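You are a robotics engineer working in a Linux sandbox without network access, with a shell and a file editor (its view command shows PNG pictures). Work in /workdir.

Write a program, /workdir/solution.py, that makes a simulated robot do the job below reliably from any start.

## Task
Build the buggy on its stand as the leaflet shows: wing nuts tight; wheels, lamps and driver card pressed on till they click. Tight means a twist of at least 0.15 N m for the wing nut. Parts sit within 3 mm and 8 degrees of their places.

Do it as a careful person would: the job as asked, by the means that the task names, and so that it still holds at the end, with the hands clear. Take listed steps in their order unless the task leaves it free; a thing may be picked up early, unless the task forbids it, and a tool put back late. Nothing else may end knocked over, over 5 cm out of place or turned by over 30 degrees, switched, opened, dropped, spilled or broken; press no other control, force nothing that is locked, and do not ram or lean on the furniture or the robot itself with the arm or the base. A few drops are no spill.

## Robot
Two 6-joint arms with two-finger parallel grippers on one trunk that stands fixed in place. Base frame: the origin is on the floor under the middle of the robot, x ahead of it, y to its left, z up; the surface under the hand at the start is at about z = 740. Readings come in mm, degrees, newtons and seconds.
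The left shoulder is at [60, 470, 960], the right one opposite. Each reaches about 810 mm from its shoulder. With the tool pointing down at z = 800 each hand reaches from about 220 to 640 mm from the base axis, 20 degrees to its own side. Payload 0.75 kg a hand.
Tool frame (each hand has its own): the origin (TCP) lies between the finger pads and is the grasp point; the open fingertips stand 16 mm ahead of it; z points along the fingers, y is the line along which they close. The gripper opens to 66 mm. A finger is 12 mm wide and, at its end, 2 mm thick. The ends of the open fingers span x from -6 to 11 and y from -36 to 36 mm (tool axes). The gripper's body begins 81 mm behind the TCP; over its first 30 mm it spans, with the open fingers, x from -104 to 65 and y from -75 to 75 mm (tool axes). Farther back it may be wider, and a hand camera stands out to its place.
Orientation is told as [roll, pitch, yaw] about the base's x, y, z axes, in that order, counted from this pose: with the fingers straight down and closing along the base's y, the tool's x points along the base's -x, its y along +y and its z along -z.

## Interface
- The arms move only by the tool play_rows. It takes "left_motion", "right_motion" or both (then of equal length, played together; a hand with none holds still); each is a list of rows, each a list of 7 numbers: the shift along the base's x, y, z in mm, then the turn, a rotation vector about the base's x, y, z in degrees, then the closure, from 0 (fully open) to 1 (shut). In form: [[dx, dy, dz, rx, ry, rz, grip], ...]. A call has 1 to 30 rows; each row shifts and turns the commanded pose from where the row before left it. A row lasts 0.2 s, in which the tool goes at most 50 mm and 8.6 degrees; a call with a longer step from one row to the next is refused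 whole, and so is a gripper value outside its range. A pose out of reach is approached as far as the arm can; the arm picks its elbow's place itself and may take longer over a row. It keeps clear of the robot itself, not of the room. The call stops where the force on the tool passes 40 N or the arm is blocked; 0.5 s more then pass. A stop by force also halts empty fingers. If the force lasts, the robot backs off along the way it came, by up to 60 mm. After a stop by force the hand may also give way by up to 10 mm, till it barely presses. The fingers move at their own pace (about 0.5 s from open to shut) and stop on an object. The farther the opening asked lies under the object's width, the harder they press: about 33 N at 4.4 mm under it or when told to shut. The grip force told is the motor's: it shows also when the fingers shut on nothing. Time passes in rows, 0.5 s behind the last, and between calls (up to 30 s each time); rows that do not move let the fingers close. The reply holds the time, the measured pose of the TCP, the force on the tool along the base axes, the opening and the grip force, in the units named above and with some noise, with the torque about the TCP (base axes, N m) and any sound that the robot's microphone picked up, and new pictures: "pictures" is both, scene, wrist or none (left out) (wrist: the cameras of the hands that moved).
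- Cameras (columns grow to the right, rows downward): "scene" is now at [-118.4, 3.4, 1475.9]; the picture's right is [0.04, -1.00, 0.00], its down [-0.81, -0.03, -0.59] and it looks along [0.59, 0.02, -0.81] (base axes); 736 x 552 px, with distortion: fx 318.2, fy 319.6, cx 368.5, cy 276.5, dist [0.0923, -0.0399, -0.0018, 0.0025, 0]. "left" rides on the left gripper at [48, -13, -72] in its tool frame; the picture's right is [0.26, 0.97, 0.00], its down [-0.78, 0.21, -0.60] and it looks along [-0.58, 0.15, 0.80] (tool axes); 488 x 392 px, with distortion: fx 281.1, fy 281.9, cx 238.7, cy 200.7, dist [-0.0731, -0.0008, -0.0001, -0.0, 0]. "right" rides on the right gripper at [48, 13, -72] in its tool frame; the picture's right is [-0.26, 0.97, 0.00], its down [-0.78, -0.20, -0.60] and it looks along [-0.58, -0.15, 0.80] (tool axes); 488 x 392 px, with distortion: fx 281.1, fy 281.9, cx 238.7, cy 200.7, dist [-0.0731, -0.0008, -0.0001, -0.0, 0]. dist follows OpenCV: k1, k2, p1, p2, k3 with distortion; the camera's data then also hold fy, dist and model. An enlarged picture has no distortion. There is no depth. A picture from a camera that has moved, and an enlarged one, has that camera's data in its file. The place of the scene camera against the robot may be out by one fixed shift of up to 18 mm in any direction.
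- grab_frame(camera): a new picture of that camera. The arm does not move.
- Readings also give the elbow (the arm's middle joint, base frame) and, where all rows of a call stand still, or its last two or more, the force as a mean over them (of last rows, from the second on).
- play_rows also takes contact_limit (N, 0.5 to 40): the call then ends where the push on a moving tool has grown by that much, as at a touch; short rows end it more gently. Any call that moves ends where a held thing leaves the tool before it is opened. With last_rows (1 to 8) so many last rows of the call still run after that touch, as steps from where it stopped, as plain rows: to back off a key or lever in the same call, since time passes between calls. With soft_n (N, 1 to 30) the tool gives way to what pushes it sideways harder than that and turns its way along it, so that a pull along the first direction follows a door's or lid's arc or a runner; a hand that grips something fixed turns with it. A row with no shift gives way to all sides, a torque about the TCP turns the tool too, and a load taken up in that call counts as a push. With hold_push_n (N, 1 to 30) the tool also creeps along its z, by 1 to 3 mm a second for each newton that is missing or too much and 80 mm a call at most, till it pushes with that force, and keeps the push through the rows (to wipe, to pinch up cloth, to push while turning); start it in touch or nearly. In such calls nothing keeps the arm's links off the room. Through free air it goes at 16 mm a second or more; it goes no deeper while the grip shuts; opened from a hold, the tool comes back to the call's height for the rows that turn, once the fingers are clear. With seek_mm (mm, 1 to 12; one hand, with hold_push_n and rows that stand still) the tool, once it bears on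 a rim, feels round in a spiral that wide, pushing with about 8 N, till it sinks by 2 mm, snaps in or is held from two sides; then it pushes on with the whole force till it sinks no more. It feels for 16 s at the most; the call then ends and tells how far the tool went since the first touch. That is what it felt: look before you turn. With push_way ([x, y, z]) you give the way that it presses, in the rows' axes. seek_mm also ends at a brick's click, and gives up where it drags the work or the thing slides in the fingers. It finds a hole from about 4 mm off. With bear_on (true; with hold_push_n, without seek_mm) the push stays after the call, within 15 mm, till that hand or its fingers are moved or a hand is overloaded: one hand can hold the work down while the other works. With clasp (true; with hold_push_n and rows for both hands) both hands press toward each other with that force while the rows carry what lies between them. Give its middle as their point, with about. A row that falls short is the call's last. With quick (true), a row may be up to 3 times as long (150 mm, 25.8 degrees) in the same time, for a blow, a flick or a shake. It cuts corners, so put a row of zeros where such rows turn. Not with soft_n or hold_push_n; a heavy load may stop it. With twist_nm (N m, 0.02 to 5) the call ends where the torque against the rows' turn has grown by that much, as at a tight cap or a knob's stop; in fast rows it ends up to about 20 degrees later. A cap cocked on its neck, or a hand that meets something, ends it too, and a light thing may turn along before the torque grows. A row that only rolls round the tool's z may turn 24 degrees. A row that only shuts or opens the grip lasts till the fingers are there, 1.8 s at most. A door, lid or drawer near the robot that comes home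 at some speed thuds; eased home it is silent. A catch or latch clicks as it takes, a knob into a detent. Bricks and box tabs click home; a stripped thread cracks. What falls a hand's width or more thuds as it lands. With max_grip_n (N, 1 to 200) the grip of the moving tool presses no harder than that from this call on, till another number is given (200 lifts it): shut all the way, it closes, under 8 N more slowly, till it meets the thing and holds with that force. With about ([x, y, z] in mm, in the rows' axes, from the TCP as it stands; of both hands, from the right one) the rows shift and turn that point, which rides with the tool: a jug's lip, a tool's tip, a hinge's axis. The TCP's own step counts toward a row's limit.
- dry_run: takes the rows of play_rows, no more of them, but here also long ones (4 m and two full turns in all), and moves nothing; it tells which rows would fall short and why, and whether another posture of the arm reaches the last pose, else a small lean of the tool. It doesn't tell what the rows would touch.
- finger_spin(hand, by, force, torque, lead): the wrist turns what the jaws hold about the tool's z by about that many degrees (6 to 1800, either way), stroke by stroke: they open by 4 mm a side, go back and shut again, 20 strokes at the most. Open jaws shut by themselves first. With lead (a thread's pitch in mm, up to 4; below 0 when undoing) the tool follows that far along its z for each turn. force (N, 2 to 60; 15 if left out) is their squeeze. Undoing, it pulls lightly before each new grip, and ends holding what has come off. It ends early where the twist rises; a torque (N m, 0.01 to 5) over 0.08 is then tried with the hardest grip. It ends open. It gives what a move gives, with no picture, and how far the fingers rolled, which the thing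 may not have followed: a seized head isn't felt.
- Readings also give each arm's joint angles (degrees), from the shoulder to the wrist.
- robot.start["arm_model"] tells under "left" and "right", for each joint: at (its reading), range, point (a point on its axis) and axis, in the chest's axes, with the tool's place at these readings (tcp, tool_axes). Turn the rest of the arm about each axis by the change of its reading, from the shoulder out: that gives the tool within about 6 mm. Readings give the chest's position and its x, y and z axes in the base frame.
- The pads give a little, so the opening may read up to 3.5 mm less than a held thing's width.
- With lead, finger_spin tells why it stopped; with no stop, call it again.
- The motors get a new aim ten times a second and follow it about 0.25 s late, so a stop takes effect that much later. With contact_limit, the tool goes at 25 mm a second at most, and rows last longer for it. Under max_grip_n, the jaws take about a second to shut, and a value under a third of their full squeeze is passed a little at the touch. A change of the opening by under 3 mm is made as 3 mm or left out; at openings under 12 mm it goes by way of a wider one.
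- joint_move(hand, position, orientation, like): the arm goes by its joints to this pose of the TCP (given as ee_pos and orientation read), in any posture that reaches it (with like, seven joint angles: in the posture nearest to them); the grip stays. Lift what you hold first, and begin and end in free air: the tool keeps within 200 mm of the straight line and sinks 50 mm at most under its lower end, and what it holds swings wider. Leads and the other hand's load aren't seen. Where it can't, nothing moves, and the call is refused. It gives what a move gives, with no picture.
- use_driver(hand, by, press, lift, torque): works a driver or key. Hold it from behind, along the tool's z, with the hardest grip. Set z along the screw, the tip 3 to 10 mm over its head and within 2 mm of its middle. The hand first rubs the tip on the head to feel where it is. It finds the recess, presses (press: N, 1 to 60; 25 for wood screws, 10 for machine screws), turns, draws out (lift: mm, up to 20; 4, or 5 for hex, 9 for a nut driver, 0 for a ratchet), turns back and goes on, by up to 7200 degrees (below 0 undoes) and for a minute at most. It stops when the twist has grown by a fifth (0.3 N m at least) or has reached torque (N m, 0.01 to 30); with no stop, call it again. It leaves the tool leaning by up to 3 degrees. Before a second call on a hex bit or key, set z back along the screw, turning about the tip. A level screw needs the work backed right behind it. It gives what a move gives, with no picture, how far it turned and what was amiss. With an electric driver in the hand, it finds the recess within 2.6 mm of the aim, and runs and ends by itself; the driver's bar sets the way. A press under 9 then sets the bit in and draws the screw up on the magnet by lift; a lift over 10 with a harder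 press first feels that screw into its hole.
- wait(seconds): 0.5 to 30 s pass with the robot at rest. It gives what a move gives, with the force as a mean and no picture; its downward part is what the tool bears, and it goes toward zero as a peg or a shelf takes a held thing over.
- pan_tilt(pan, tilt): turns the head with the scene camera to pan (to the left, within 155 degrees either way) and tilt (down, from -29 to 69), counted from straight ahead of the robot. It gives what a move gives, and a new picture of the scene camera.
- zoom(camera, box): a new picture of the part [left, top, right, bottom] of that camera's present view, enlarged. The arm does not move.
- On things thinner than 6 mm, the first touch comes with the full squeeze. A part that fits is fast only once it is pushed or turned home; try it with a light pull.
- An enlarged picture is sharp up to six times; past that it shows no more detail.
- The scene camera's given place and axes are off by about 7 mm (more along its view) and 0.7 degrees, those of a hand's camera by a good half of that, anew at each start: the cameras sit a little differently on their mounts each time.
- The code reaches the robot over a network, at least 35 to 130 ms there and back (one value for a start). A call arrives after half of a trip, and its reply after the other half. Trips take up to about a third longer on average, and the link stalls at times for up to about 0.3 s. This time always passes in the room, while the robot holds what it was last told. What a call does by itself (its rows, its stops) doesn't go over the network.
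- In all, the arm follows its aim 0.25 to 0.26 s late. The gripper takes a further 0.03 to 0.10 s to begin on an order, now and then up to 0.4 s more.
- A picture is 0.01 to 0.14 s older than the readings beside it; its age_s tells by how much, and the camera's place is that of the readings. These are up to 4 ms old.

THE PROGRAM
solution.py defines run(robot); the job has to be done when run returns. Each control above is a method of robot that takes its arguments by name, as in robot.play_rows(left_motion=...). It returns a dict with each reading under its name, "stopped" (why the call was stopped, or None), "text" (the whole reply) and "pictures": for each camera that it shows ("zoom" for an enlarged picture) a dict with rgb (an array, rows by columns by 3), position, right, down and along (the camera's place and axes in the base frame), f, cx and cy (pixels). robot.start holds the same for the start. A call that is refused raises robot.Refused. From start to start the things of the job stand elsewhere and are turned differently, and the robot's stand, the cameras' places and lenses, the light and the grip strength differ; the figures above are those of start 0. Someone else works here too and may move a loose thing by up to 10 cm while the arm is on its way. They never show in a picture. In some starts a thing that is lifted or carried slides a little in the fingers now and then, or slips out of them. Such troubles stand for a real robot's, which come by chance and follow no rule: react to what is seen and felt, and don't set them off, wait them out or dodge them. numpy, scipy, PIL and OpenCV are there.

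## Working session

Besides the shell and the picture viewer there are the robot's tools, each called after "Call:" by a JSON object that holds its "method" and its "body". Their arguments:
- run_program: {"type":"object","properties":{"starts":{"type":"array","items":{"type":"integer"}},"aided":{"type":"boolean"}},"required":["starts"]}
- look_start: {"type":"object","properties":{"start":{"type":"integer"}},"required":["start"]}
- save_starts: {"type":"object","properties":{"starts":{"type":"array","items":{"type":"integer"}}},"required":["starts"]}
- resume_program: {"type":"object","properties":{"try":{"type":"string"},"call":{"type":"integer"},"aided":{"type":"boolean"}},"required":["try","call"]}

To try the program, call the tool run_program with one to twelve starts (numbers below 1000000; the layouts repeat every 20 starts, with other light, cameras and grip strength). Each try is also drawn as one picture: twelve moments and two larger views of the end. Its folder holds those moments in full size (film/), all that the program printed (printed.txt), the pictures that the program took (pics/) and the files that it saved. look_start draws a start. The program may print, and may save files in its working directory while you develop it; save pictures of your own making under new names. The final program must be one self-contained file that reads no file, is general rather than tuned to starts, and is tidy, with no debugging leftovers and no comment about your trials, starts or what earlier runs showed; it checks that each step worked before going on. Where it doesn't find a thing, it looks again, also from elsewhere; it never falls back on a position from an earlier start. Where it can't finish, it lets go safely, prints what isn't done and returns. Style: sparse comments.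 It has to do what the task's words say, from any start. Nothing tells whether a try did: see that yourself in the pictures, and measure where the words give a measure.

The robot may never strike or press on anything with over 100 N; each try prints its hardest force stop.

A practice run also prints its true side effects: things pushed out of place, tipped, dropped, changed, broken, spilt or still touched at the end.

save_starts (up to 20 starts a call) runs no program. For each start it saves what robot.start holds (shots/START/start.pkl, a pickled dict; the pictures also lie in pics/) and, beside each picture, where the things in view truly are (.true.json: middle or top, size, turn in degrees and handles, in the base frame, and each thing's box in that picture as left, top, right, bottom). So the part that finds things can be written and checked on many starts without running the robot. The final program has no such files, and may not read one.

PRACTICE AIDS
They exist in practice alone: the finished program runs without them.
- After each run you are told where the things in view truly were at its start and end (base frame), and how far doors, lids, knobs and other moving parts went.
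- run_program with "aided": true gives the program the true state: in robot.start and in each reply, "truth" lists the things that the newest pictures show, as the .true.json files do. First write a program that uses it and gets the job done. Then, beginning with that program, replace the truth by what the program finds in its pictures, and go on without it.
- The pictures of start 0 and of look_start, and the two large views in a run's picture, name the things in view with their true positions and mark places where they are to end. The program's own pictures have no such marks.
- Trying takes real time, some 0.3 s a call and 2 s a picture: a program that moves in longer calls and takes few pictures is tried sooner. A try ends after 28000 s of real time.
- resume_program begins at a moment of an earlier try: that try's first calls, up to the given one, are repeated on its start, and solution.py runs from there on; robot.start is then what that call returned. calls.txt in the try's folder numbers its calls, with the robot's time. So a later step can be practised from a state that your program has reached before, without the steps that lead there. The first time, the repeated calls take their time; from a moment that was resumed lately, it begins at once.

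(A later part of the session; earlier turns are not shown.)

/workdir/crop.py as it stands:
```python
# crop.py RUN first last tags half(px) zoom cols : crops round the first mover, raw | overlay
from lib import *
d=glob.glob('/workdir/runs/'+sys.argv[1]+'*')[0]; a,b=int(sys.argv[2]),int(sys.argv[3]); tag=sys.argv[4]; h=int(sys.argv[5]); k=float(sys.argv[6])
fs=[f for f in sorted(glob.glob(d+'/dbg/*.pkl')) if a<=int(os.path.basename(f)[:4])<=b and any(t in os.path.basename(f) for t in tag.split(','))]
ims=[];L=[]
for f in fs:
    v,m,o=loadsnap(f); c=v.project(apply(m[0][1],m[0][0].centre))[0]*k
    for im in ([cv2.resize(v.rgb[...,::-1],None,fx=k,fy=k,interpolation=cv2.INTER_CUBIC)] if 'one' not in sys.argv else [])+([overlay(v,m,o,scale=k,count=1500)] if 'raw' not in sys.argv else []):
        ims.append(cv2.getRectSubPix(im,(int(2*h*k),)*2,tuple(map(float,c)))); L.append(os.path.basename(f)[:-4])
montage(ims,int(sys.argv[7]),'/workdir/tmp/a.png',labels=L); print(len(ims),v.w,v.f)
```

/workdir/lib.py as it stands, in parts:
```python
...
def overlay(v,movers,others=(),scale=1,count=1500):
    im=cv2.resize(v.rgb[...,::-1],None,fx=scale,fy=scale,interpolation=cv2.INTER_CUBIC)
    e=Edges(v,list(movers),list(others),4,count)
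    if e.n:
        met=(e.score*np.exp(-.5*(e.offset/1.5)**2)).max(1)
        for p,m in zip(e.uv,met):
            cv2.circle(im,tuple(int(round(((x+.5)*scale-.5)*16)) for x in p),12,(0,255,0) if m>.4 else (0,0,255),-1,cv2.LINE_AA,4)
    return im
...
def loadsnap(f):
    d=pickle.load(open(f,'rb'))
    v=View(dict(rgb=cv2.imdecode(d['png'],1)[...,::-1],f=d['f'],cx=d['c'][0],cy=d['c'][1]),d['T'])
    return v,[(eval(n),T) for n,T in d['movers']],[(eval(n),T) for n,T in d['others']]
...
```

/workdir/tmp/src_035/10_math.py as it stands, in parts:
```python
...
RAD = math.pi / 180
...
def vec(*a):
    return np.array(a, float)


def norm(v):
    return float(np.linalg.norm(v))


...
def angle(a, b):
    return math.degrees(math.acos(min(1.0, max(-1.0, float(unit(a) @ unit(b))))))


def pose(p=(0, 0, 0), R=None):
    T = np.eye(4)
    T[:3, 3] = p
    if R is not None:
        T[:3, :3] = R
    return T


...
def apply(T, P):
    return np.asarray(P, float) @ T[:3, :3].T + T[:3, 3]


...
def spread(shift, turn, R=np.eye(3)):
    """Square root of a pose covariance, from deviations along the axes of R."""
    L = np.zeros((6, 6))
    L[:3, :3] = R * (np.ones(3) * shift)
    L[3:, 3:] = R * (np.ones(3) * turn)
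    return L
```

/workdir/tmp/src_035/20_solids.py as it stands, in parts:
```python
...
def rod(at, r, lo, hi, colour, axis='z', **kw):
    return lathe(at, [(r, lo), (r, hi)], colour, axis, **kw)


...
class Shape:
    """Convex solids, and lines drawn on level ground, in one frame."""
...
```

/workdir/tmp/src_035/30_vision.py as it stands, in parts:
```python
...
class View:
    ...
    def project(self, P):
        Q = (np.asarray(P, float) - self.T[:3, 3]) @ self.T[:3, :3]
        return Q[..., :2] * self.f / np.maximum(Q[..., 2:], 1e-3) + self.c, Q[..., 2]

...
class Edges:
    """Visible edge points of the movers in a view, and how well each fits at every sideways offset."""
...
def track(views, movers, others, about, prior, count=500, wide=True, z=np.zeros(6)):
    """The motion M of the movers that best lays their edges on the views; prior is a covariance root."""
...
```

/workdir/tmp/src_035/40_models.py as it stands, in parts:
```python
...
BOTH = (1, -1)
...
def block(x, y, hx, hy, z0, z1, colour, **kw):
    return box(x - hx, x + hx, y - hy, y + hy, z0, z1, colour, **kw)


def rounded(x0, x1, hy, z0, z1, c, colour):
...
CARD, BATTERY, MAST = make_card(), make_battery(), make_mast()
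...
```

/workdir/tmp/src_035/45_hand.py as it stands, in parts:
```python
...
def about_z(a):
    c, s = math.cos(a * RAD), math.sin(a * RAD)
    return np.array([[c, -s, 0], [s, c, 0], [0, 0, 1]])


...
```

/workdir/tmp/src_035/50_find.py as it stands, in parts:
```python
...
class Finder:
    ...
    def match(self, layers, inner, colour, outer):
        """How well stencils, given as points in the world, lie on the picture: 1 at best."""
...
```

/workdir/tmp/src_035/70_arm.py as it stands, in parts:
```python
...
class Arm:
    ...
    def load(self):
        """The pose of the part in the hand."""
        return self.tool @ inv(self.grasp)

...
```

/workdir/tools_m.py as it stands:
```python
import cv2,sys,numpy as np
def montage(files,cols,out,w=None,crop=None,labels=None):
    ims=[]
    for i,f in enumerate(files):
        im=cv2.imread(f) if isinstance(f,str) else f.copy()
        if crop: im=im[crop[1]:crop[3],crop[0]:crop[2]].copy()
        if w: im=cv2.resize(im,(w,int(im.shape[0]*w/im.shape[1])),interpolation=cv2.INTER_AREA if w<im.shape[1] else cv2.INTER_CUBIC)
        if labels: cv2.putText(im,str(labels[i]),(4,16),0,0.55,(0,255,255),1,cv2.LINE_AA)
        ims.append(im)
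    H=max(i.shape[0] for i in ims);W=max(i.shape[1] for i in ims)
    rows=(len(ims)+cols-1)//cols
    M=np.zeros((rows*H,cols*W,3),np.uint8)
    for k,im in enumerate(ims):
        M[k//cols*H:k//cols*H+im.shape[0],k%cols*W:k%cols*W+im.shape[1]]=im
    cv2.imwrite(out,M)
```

View /workdir/tmp/a.png

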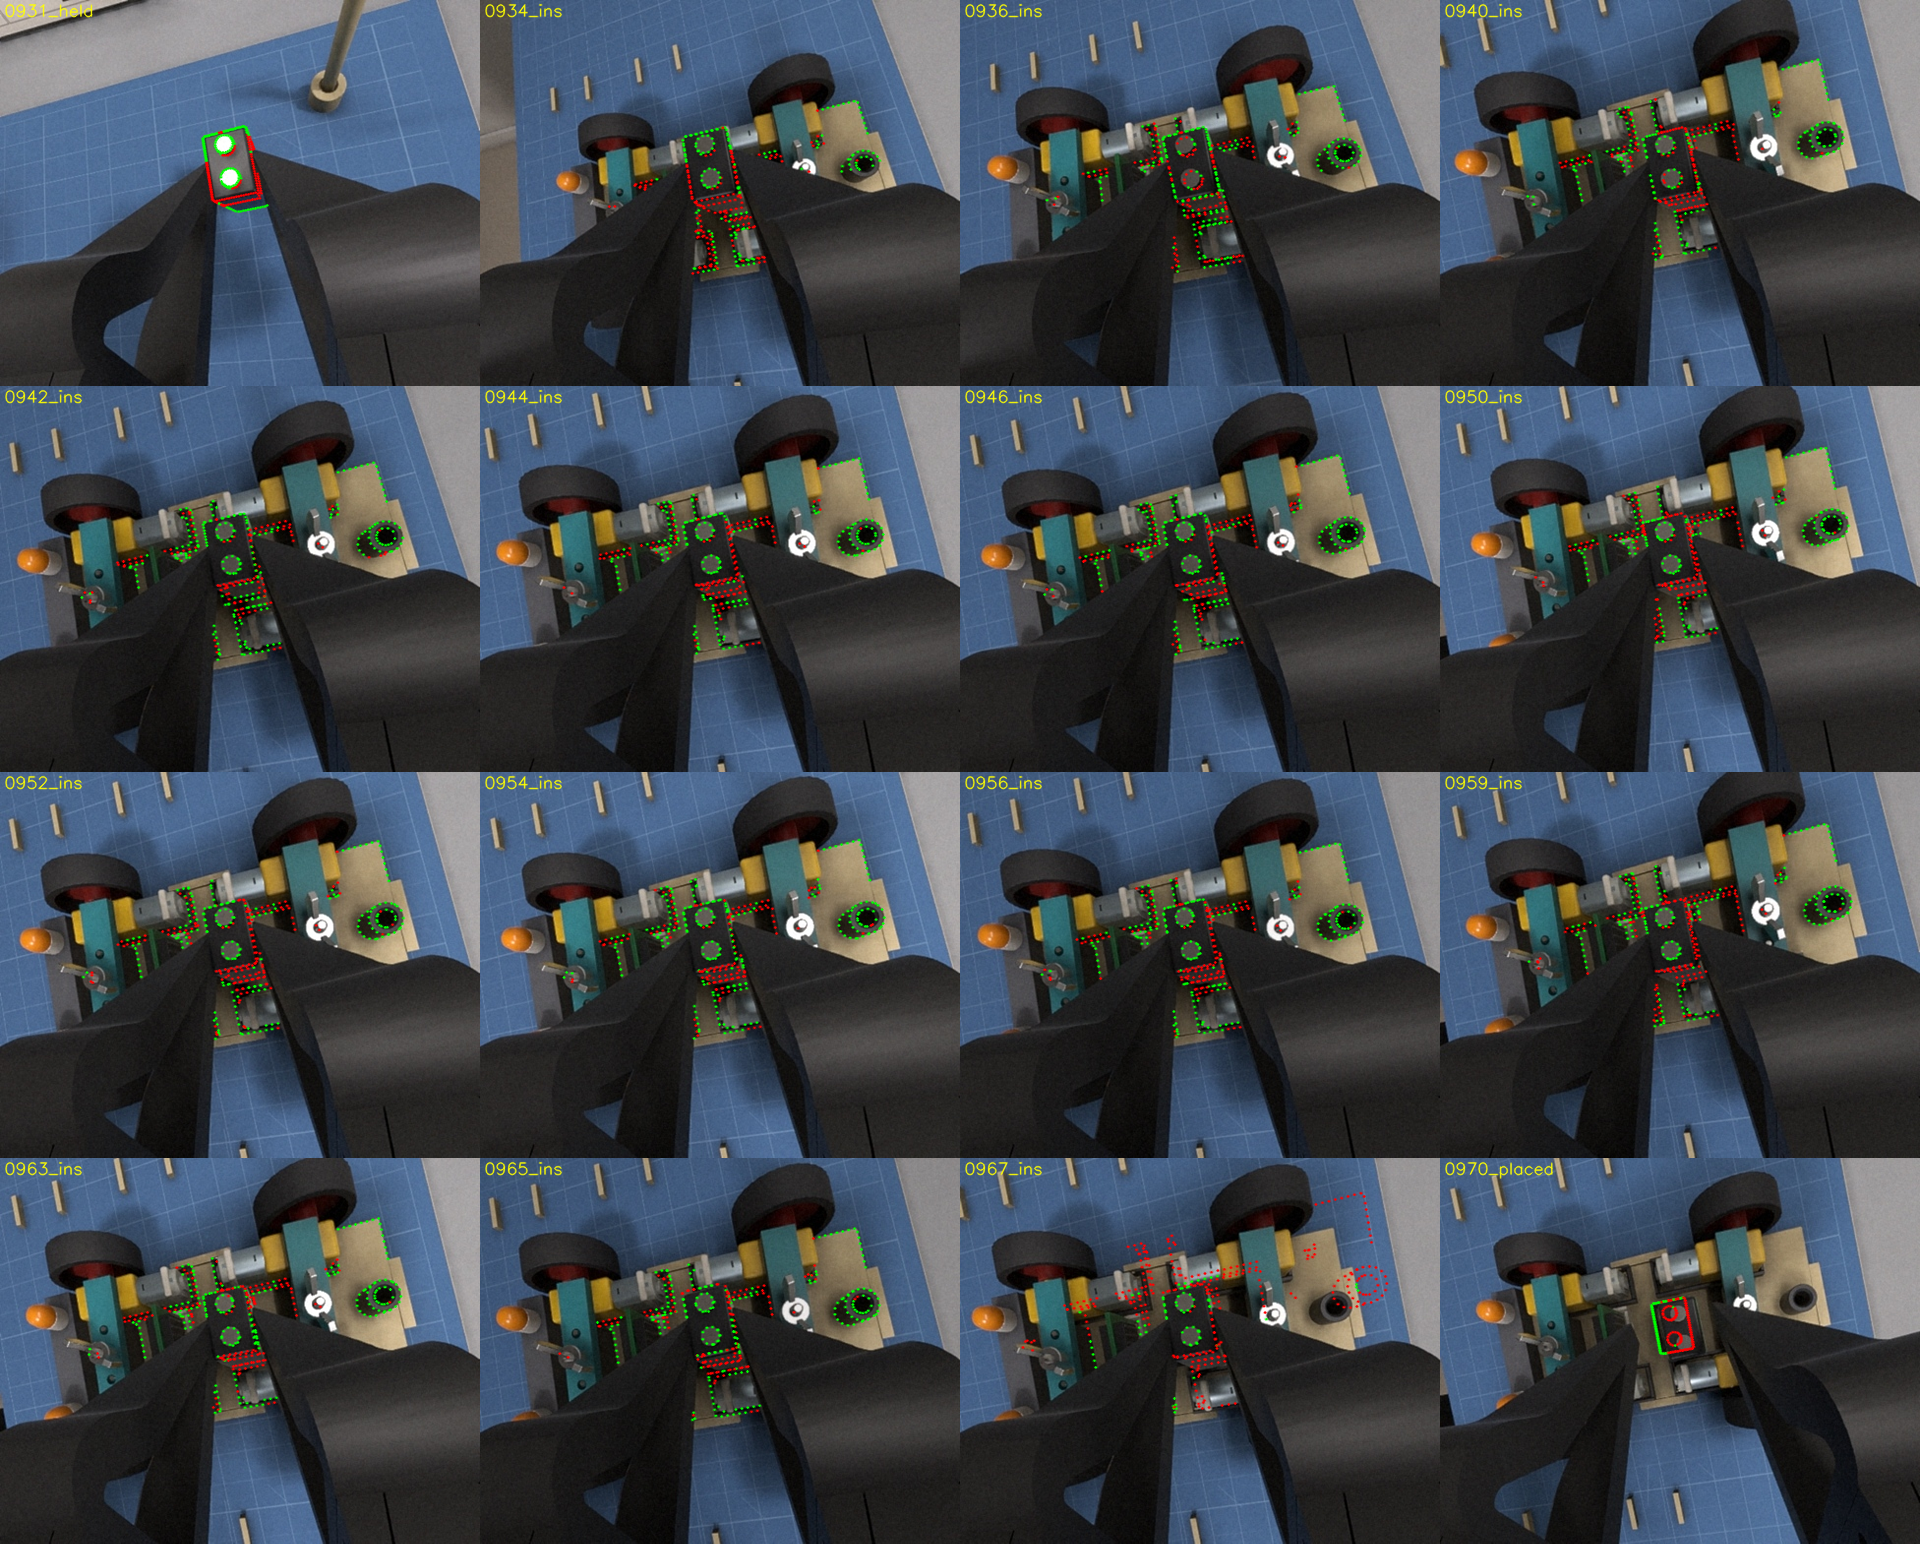

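```bash
cd /workdir/runs && awk '$1>=930 && $1<=975' 035_start27/log.txt | grep -E " (look|chassis) " | cut -c1-130; echo; for s in 29 27 31 34; do grep " look " 035_start$s/log.txt | awk '{q=$(NF-2); t=$NF; n++; if(q<0.45) low++; if (t>0) re++} END {print n, low, re}'; done; cd ..; ./r crop.py 035_start27 920 936 part,held,ins 75 2.6 5
```

```text
931 1308s look right [0.0 0.5 0.1 -0.1 0.0 0.1] [0.5 0.5 0.4 0.1 0.1 0.1] 0.81 343.74 0
934 1319s look right [-0.0 0.4 0.4 -0.1 -0.1 -0.1] [0.6 0.7 0.6 0.2 0.2 0.2] 0.61 214.11 0
934 1319s chassis [1.0 -0.3 -0.5 -0.1 -0.1 -0.8] 0.56 163.52
936 1320s look right [0.1 0.1 0.2 -0.1 -0.0 0.1] [0.4 0.4 0.4 0.1 0.1 0.1] 0.65 201.40 0
936 1320s chassis [0.9 -0.3 -0.4 -0.0 -0.1 -0.9] 0.55 199.95
940 1324s look right [-0.7 -0.3 0.2 0.1 -0.0 0.0] [0.5 0.5 0.5 0.2 0.1 0.1] 0.67 187.42 0
940 1324s chassis [0.9 -0.4 -0.4 -0.0 -0.0 -0.8] 0.56 216.81
942 1325s look right [0.3 0.0 0.1 0.0 -0.1 0.0] [0.5 0.5 0.4 0.1 0.1 0.1] 0.70 192.15 0
942 1325s chassis [0.8 -0.3 -0.5 -0.0 -0.1 -0.8] 0.58 207.20
944 1326s look right [-0.3 -0.1 -0.0 -0.0 -0.0 -0.1] [0.4 0.4 0.4 0.1 0.1 0.1] 0.65 191.76 0
944 1326s chassis [0.9 -0.3 -0.4 0.0 -0.1 -0.8] 0.58 216.91
946 1328s look right [-0.1 -0.1 -0.2 -0.0 0.0 -0.0] [0.3 0.3 0.3 0.1 0.1 0.1] 0.68 197.24 0
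946 1328s chassis [0.8 -0.3 -0.3 -0.0 -0.1 -0.7] 0.56 207.22
950 1331s look right [-0.1 -0.2 0.3 0.0 0.0 0.0] [0.3 0.4 0.3 0.1 0.1 0.1] 0.67 191.93 0
950 1331s chassis [1.0 -0.2 -0.4 -0.0 -0.0 -0.8] 0.53 220.58
952 1333s look right [-0.0 0.6 0.1 0.0 -0.1 -0.0] [0.3 0.3 0.3 0.1 0.1 0.1] 0.67 191.25 0
952 1333s chassis [0.9 -0.3 -0.4 -0.0 -0.1 -0.8] 0.56 211.83
954 1334s look right [-0.1 -0.2 -0.1 -0.1 0.0 0.0] [0.3 0.3 0.2 0.1 0.1 0.1] 0.66 207.89 0
954 1334s chassis [0.9 -0.2 -0.4 -0.0 -0.1 -0.7] 0.57 209.34
956 1335s look right [0.1 0.4 -0.1 -0.0 -0.0 -0.0] [0.3 0.3 0.2 0.1 0.1 0.1] 0.66 187.74 0
956 1335s chassis [0.9 -0.3 -0.3 -0.0 -0.1 -0.7] 0.56 217.58
959 1338s look right [-0.1 -0.2 0.3 0.0 0.0 0.1] [0.4 0.4 0.3 0.1 0.1 0.1] 0.65 192.36 0
959 1338s chassis [0.7 -0.3 -0.3 -0.0 -0.1 -0.7] 0.58 228.15
963 1342s look right [-0.1 -0.4 0.1 -0.0 -0.0 -0.1] [0.5 0.5 0.4 0.1 0.1 0.1] 0.64 188.37 0
963 1342s chassis [1.0 -0.2 -0.3 -0.0 0.0 -0.8] 0.57 220.21
965 1343s look right [-0.1 0.4 -0.0 0.1 -0.0 0.0] [0.4 0.4 0.3 0.1 0.1 0.1] 0.65 187.76 0
965 1343s chassis [1.0 -0.3 -0.4 0.0 0.0 -0.7] 0.56 214.47
967 1344s look right [4.1 2.1 0.2 0.1 0.1 0.9] [3.0 3.1 0.4 0.1 0.1 0.6] 0.24 170.81 9
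967 1344s chassis [1.3 0.4 -0.1 -0.0 -0.1 -1.6] 0.08 235.44
970 1347s look right [-0.8 -1.9 -0.3 -0.2 -0.0 -0.2] [0.5 0.5 0.5 0.1 0.1 0.1] 0.62 235.13 0
970 1347s chassis [0.9 -0.1 -0.4 -0.0 -0.0 -0.8] 0.52 276.88
973 1359s look right [0.2 0.4 0.3 -0.0 -0.1 0.2] [0.6 0.6 0.5 0.2 0.2 0.2] 0.79 167.99 0
975 1360s look right [0.1 0.2 0.1 -0.1 -0.0 0.0] [0.5 0.5 0.3 0.1 0.1 0.1] 0.80 169.81 0

227 3 7
258 6 6
158 31 32
126 24 27
10 488 246.9
```

View /workdir/tmp/a.png

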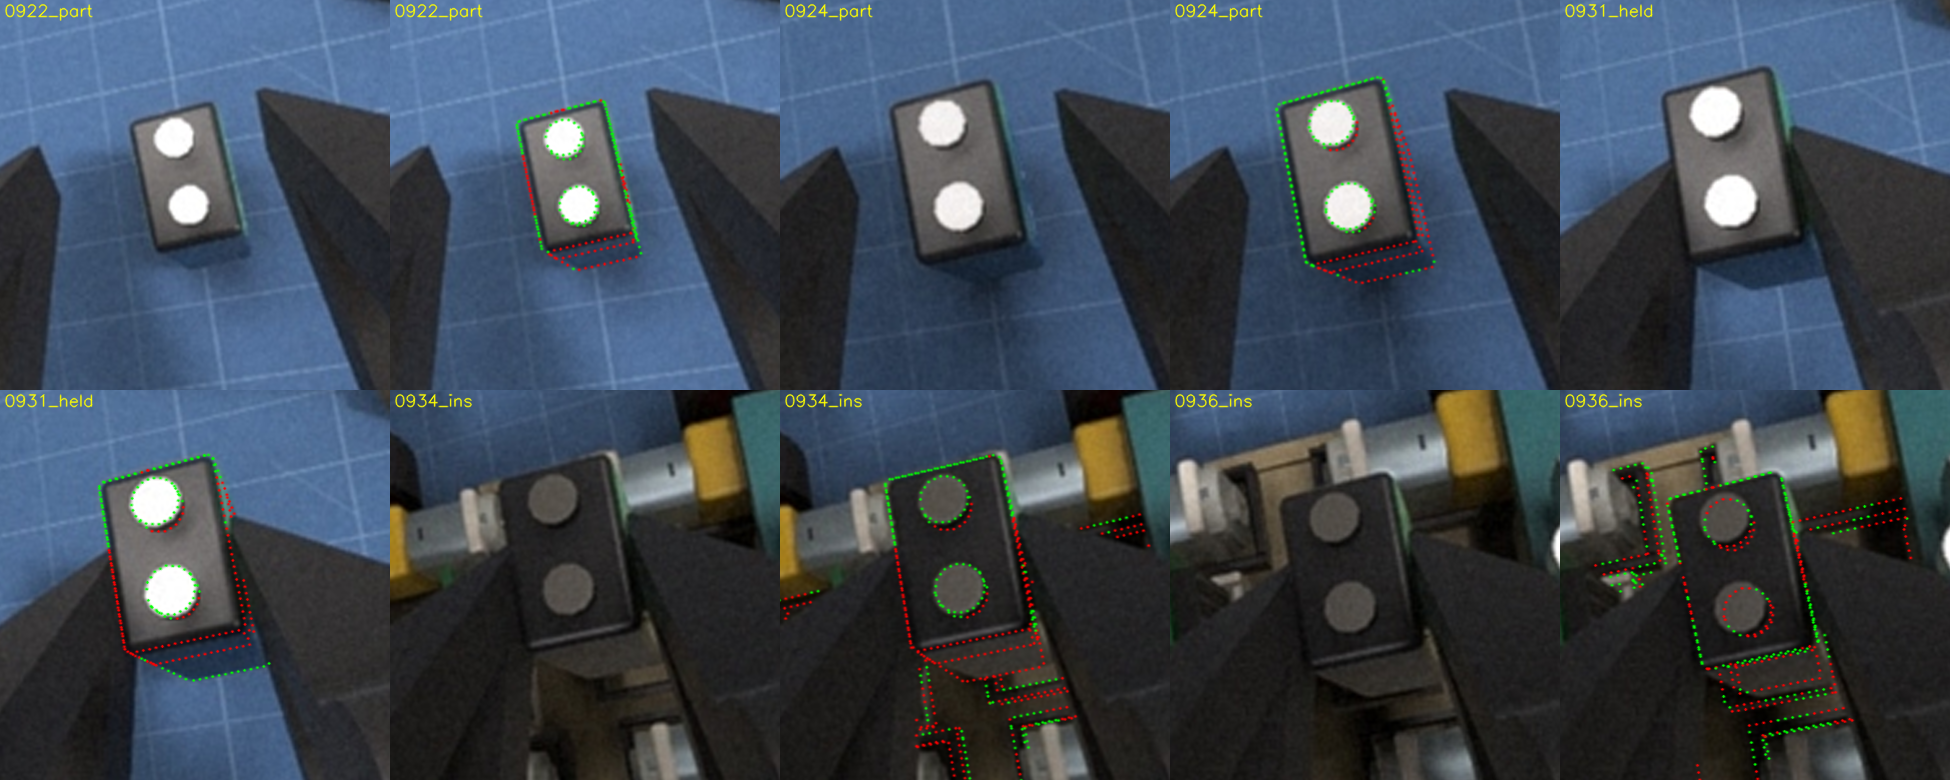

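```bash
cd /workdir && cat > t57.py <<'E'
from lib import *
# all snapshots in which a kind is large in the picture
kind=eval(sys.argv[1]); out=[]
for run in sys.argv[2:]:
  for f in sorted(glob.glob(f'runs/{run}*/dbg/*.pkl')):
    if 'survey' in f: continue
    d=pickle.load(open(f,'rb'))
    for grp in('movers','others'):
        for n,T in d[grp]:
            if n==sys.argv[1]+'.shape':
                c=apply(T,kind.shape.centre); Q=(c-d['T'][:3,3])@d['T'][:3,:3]; uv=Q[:2]*d['f']/Q[2]+d['c']
                if 0<Q[2]<190 and 50<uv[0]<440 and 50<uv[1]<340: out.append((f,grp,T,Q[2],uv,angle(c-d['T'][:3,3],-T[:3,2])))
pickle.dump(out,open('tmp/views.pkl','wb')); print(len(out))
ims=[];L=[]
for f,grp,T,z,uv,a in sorted(out,key=lambda o:-o[5])[:24]:
    v,m,o=loadsnap(f); k=z/28
    ims.append(cv2.getRectSubPix(cv2.resize(v.rgb[...,::-1],None,fx=k,fy=k,interpolation=cv2.INTER_CUBIC),(480,480),tuple(map(float,uv*k)))); L.append(f[5:8]+f.split('/')[1][9:]+' '+os.path.basename(f)[:-4]+' %d'%a)
montage(ims,6,'tmp/a.png',labels=L,w=320)
E
./r t57.py BATTERY 035 034 032
```

```text
81
```

View /workdir/tmp/a.png

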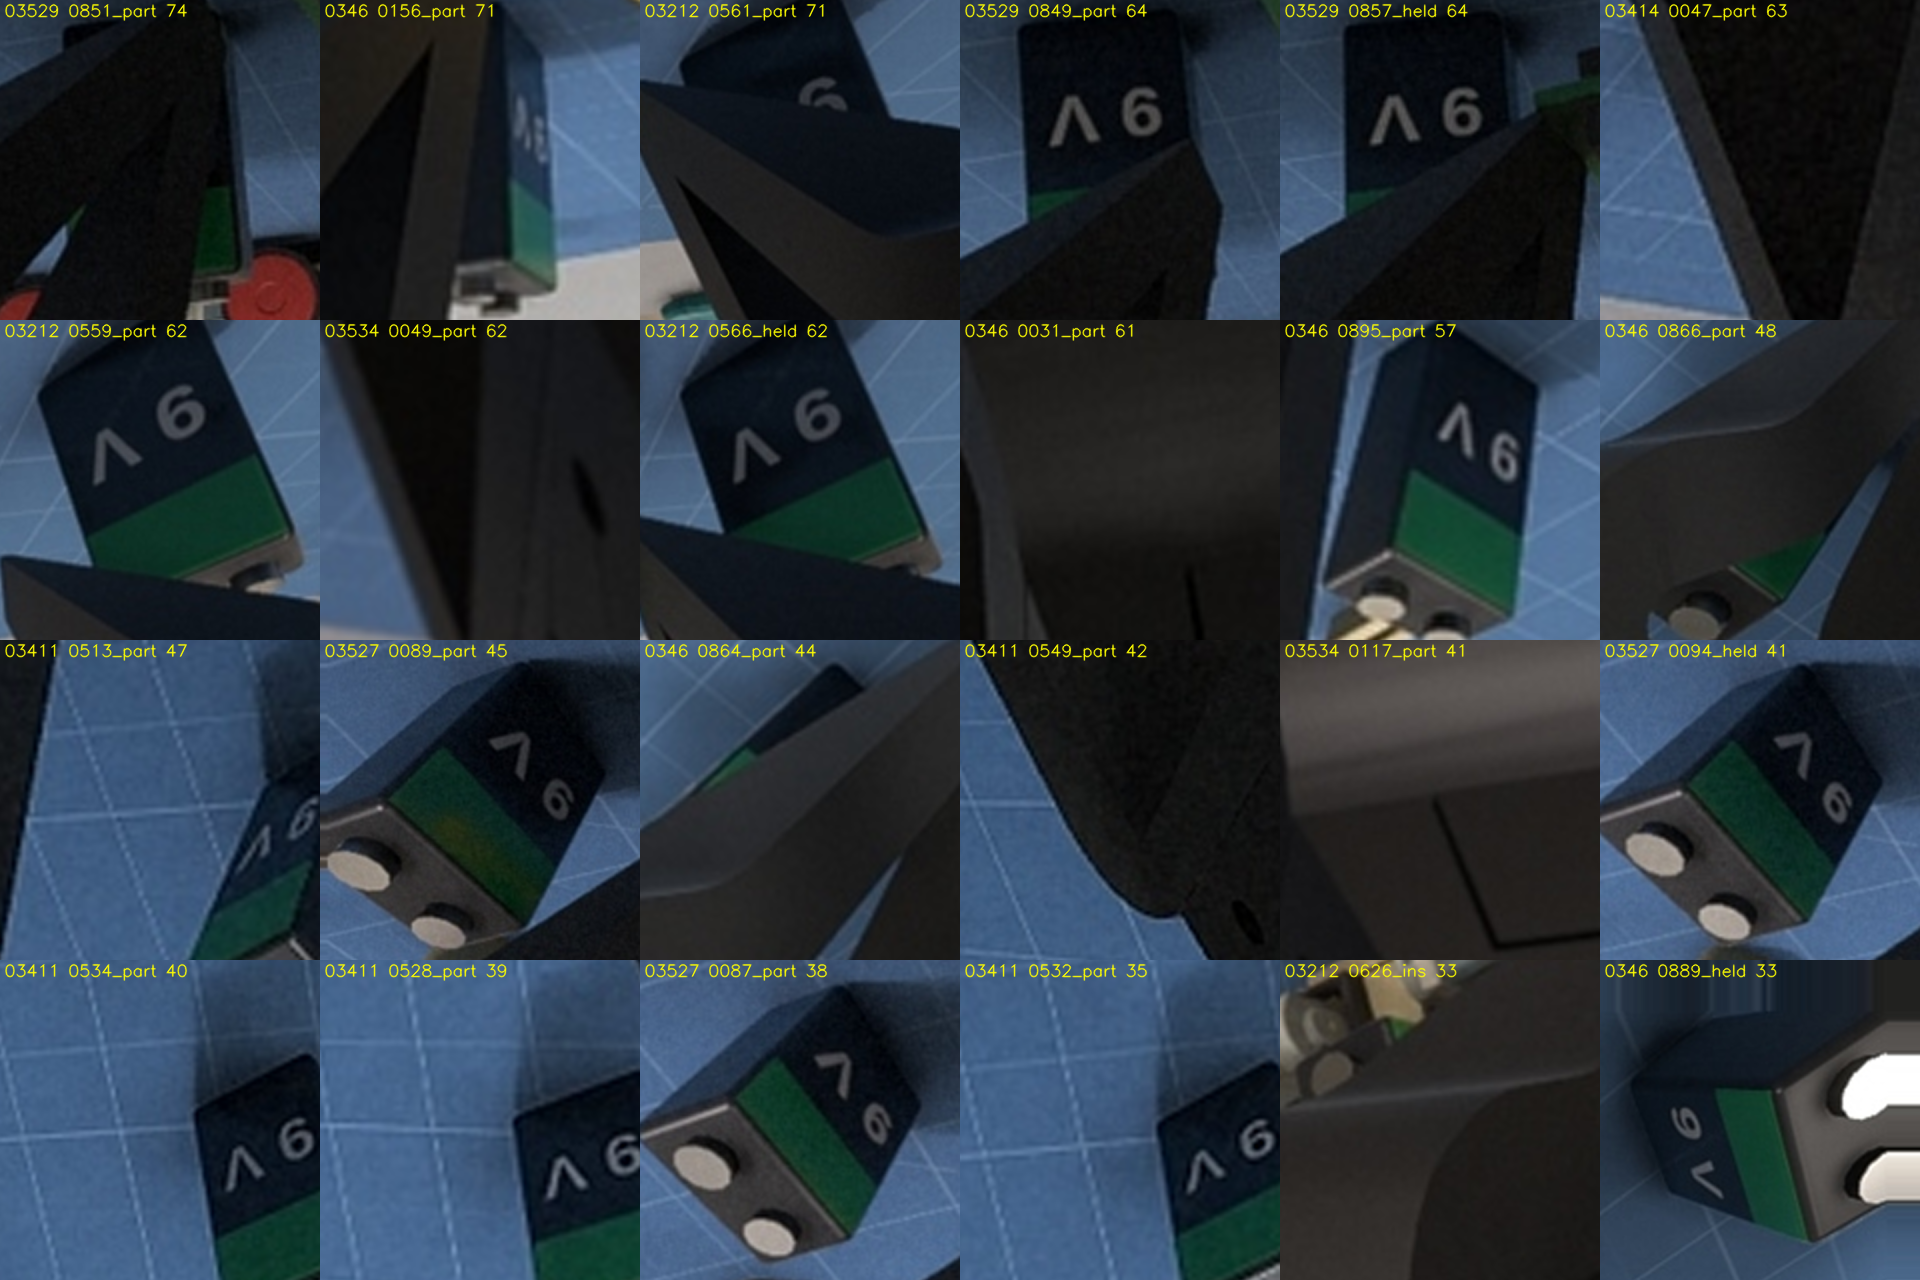

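```bash
cd /workdir && cat > t58.py <<'E'
from lib import *
views=[]
for f,grp,T,z,uv,a in pickle.load(open('tmp/views.pkl','rb')):
    if T[2,3]>0.5 or T[2,2]<.999: continue
    v,m,o=loadsnap(f); rest=[t for t in m+o if t[0] is not BATTERY.shape]
    rest=[t for t in rest if norm(apply(t[1],t[0].centre)-T[:3,3])<t[0].radius+150]
    fit=track([v],[(BATTERY.shape,T)],rest,T[:3,3],spread((2,2,.05),(.1,.1,5)),300)
    if fit.quality>.33 and fit.points>60: views.append([v,rest,fit.M@T,f])
print(len(views))
def make(p,shiny=False):
    hx,hy,H,c,z0,z1,by,r,s,top=p
    so=[rounded(-hx,hx,hy,0,H,c,(30,36,48)),block(0,0,hx+.03,by,z0,z1,(30,115,70))]+[rod((0,k*s),r,H,top,(130,128,126),sides=16) for k in BOTH]
    return Shape(so,shiny=shiny)
def score(p,refit=False,shiny=True):
    sh=make(p,shiny); tot=[]
    for w in views:
        v,rest,T,f=w
        if refit: T=w[2]=track([v],[(sh,T)],rest,T[:3,3],spread((.7,.7,.2),(.1,.1,2)),300,wide=False).M@pose((*T[:2,3],0),about_z(math.atan2(T[1,0],T[0,0])/RAD))
        e=Edges(v,[(sh,T)],rest,4,400)
        tot.append((e.score*np.exp(-.5*(e.offset/.9)**2)).max(1)@e.weight/e.weight.sum())
    return np.mean(tot)
p=vec(8.7,13.1,44.8,.6,30.4,44,12.5,3.4,6.5,48)
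for it,step in enumerate((.4,.3,.2,.15,.1,.1)):
    best=score(p,True)
    for i in range(len(p)):
        for d in(1,-1):
            while True:
                q=p.copy(); q[i]+=d*step
                if q[3]<.15: break
                s=score(q)
                if s<=best: break
                p,best=q,s
    print(p,best,flush=True)
print(score(p,False,False))
ims=[]
for v,rest,T,f in views[:18]:
    c,z=v.project(apply(T,vec(0,0,24))); k=z/30
    ims.append(cv2.getRectSubPix(overlay(v,[(make(p,True),T)],rest,scale=k),(520,520),tuple(map(float,c*k))))
montage(ims,6,'tmp/a.png',w=320)
E
time ./r t58.py
```

```text
21
[ 8.7 13.1 44.4  0.6 30.8 43.6 12.5  3.4  6.5 48. ] 0.7468901544869435
[ 8.7 13.1 44.1  0.6 30.8 43.6 12.5  3.4  6.5 47.7] 0.7379840840692227
[ 8.7 13.1 44.1  0.6 30.8 43.6 12.5  3.4  6.5 47.7] 0.757984063287139
[ 8.7 13.1 44.1  0.6 30.8 43.6 12.5  3.4  6.5 47.7] 0.7533637274841768
[ 8.6 13.1 44.3  0.6 30.8 43.6 12.4  3.4  6.5 47.6] 0.7643038540234771
[ 8.6 13.1 44.3  0.7 30.9 43.6 12.3  3.4  6.5 47.7] 0.7623936061689542
0.5716469077160302
real	0m10.516s
user	0m10.194s
sys	0m0.174s
```

```bash
cd /workdir && cat > t59.py <<'E'
import re,sys,glob,collections,numpy as np
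S=collections.defaultdict(list)
for f in sum([glob.glob(f'runs/{r}*/log.txt') for r in sys.argv[1:]],[]):
    kind=None;last=None;first=False
    for l in open(f):
        m=re.match(r'\d+ \d+s leg (.*) (left|right) ',l)
        if m: kind=m[1]; first=True
        m=re.match(r'(\d+) \d+s load \[(.*)\] (\S+) (\S+) (\S+)',l)
        if m:
            if m[1]!=last: S[kind,'held' if first else 'later'].append([*map(float,m[2].split()),float(m[3]),float(m[4]),float(m[5]),1]); first=False
            else: S[kind,'held' if len(S[kind,'later'])==0 else 'later'][-1][-1]+=1
            last=m[1]
        m=re.match(r'\d+ \d+s PLACED (.*) \[(.*)\] out \[(.*)\] (\S+) (\S+)',l)
        if m and kind: S[kind,'placed'].append([*map(float,m[2].split()),float(m[4]),float(m[5]),np.mean(list(map(float,m[3].split()))),1])
for k in sorted(S):
    a=np.array(S[k])
    if len(a): print('%-12s %-6s n=%3d'%(*k,len(a)),'rms',np.sqrt((a[:,:6]**2).mean(0)).round(1),'q',np.percentile(a[:,6],(0,10,50,90)).round(2),'pts',np.percentile(a[:,7],(0,50)).round(0),'slid/out',np.percentile(a[:,8],(0,50,90,100)).round(1),'multi %.2f'%(a[:,9]>1).mean())
E
./r t59.py 035_start29 035_start27 034_start6 034_start9 034_start11
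```

```text
battery      held   n=  2 rms [1.2 0.2 1.4 1.1 0.6 0.3] q [0.5  0.54 0.68 0.83] pts [156. 161.] slid/out [1.3 1.8 2.3 2.4] multi 0.00
battery      later  n= 18 rms [0.3 0.2 0.6 0.6 1.9 0.6] q [0.34 0.38 0.5  0.6 ] pts [111. 131.] slid/out [0.1 6.4 7.  7.4] multi 0.94
battery      placed n=  2 rms [0.4 0.9 3.2 2.2 1.3 0.4] q [0.46 0.47 0.52 0.57] pts [105. 105.] slid/out [-4.6 -2.   0.1  0.6] multi 0.00
bumper       held   n=  2 rms [0.8 0.1 1.2 1.4 1.1 0.4] q [0.7  0.7  0.72 0.74] pts [164. 170.] slid/out [1.  1.5 1.8 1.9] multi 0.00
bumper       later  n=  8 rms [0.2 0.1 0.4 0.6 0.7 0.4] q [0.38 0.39 0.56 0.65] pts [234. 276.] slid/out [0.2 0.5 1.2 2.2] multi 0.62
bumper       placed n=  6 rms [0.5 0.3 1.4 1.  1.3 0.3] q [0.39 0.4  0.62 0.66] pts [140. 187.] slid/out [0.2 0.8 2.2 2.3] multi 0.00
clamp bar    held   n=  4 rms [0.6 0.2 1.2 1.1 0.9 0.5] q [0.52 0.52 0.56 0.61] pts [157. 176.] slid/out [0.4 0.6 2.1 2.7] multi 0.00
clamp bar    later  n= 16 rms [0.3 0.1 0.6 0.3 0.4 0.1] q [0.58 0.64 0.72 0.76] pts [253. 305.] slid/out [0.2 1.1 2.3 2.4] multi 0.19
clamp bar    placed n= 10 rms [0.2 0.3 0.8 0.4 0.4 0.3] q [0.63 0.64 0.72 0.76] pts [207. 270.] slid/out [0.5 0.8 1.1 1.1] multi 0.00
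driver card  held   n=  3 rms [0.6 0.1 0.3 0.4 0.5 0.2] q [0.8  0.81 0.85 0.87] pts [181. 203.] slid/out [0.3 0.4 1.  1.1] multi 0.00
driver card  later  n=  9 rms [0.2 0.1 0.3 0.1 0.6 0.2] q [0.77 0.78 0.79 0.85] pts [146. 180.] slid/out [0.2 0.6 0.8 1. ] multi 0.00
driver card  placed n=  2 rms [0.3 0.6 0.  1.1 0.6 0.6] q [0.67 0.68 0.74 0.8 ] pts [122. 124.] slid/out [-0. -0. -0.  0.] multi 0.00
flag mast    held   n=  2 rms [0.3 0.2 0.4 1.9 1.  1.1] q [0.69 0.69 0.7  0.71] pts [106. 114.] slid/out [0.5 0.9 1.1 1.2] multi 0.00
flag mast    later  n= 12 rms [0.2 0.  0.2 0.2 0.2 0.3] q [0.5  0.51 0.58 0.62] pts [110. 142.] slid/out [0.4 0.6 0.8 0.8] multi 0.50
flag mast    placed n=  2 rms [0.2 0.4 1.  0.4 0.1 0.9] q [0.53 0.55 0.62 0.7 ] pts [83. 96.] slid/out [-0.8  0.2  1.   1.2] multi 0.00
lamp         held   n= 11 rms [1.1 0.3 2.7 0.3 3.  0.7] q [0.44 0.51 0.58 0.74] pts [71. 81.] slid/out [0.8 2.4 5.  5.4] multi 0.09
lamp         later  n= 23 rms [0.5 0.2 0.9 0.2 1.3 0.4] q [0.4  0.46 0.61 0.69] pts [74. 81.] slid/out [0.3 1.7 2.3 2.8] multi 0.61
lamp         placed n=  6 rms [0.9 0.9 2.2 0.3 0.5 0.3] q [0.7  0.76 0.84 0.9 ] pts [53. 57.] slid/out [-3.1 -2.  -0.1  1.5] multi 0.00
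motor        held   n=  9 rms [0.5 0.1 0.6 0.6 0.5 0.3] q [0.7  0.75 0.81 0.84] pts [111. 169.] slid/out [0.3 0.8 1.2 1.2] multi 0.00
motor        later  n= 37 rms [0.1 0.1 0.3 0.6 0.5 0.3] q [0.47 0.55 0.66 0.75] pts [ 87. 167.] slid/out [0.1 0.4 1.8 2.7] multi 0.24
motor        placed n= 20 rms [0.4 0.2 0.5 1.2 0.5 0.4] q [0.48 0.56 0.66 0.73] pts [ 86. 137.] slid/out [-1.2 -0.2  0.4  0.9] multi 0.00
wheel        held   n=  8 rms [0.3 0.2 0.3 0.6 0.2 0.3] q [0.63 0.66 0.71 0.75] pts [125. 135.] slid/out [0.4 0.5 0.7 0.8] multi 0.00
wheel        later  n= 35 rms [0.1 0.1 0.1 0.3 0.1 0.1] q [0.56 0.58 0.65 0.75] pts [ 88. 129.] slid/out [0.1 0.2 0.3 0.8] multi 0.09
wheel        placed n= 17 rms [0.7 1.7 0.7 0.8 1.1 0.4] q [0.08 0.12 0.56 0.72] pts [ 81. 133.] slid/out [-3.8 -0.3  0.6  5.7] multi 0.00
wing nut     held   n=  7 rms [0.8 0.2 0.3 1.1 0.8 0.7] q [0.74 0.75 0.81 0.84] pts [110. 124.] slid/out [0.4 0.9 1.3 1.4] multi 0.00
wing nut     later  n= 19 rms [0.2 0.1 0.4 0.3 0.6 0.4] q [0.8  0.8  0.83 0.86] pts [107. 120.] slid/out [0.2 0.4 0.6 1.5] multi 0.00
wing nut     placed n= 14 rms [0.3 0.5 3.9 0.5 0.5 0.7] q [0.   0.16 0.76 0.87] pts [ 0. 94.] slid/out [-1.2  3.3  5.9  6.3] multi 0.00
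```

```bash
cd /workdir && sed -i 's/sorted(out,key=lambda o:-o\[5\])\[:24\]/(sorted([o for o in out if o[1]=="movers"],key=lambda o:-o[5])[::max(1,sum(o[1]=="movers" for o in out)\/\/24)][:24])/; s/k=z\/28/k=z\/28*26\/kind.shape.radius*.8/' t57.py && ./r t57.py LAMP 035 034 032
```

```text
240
```

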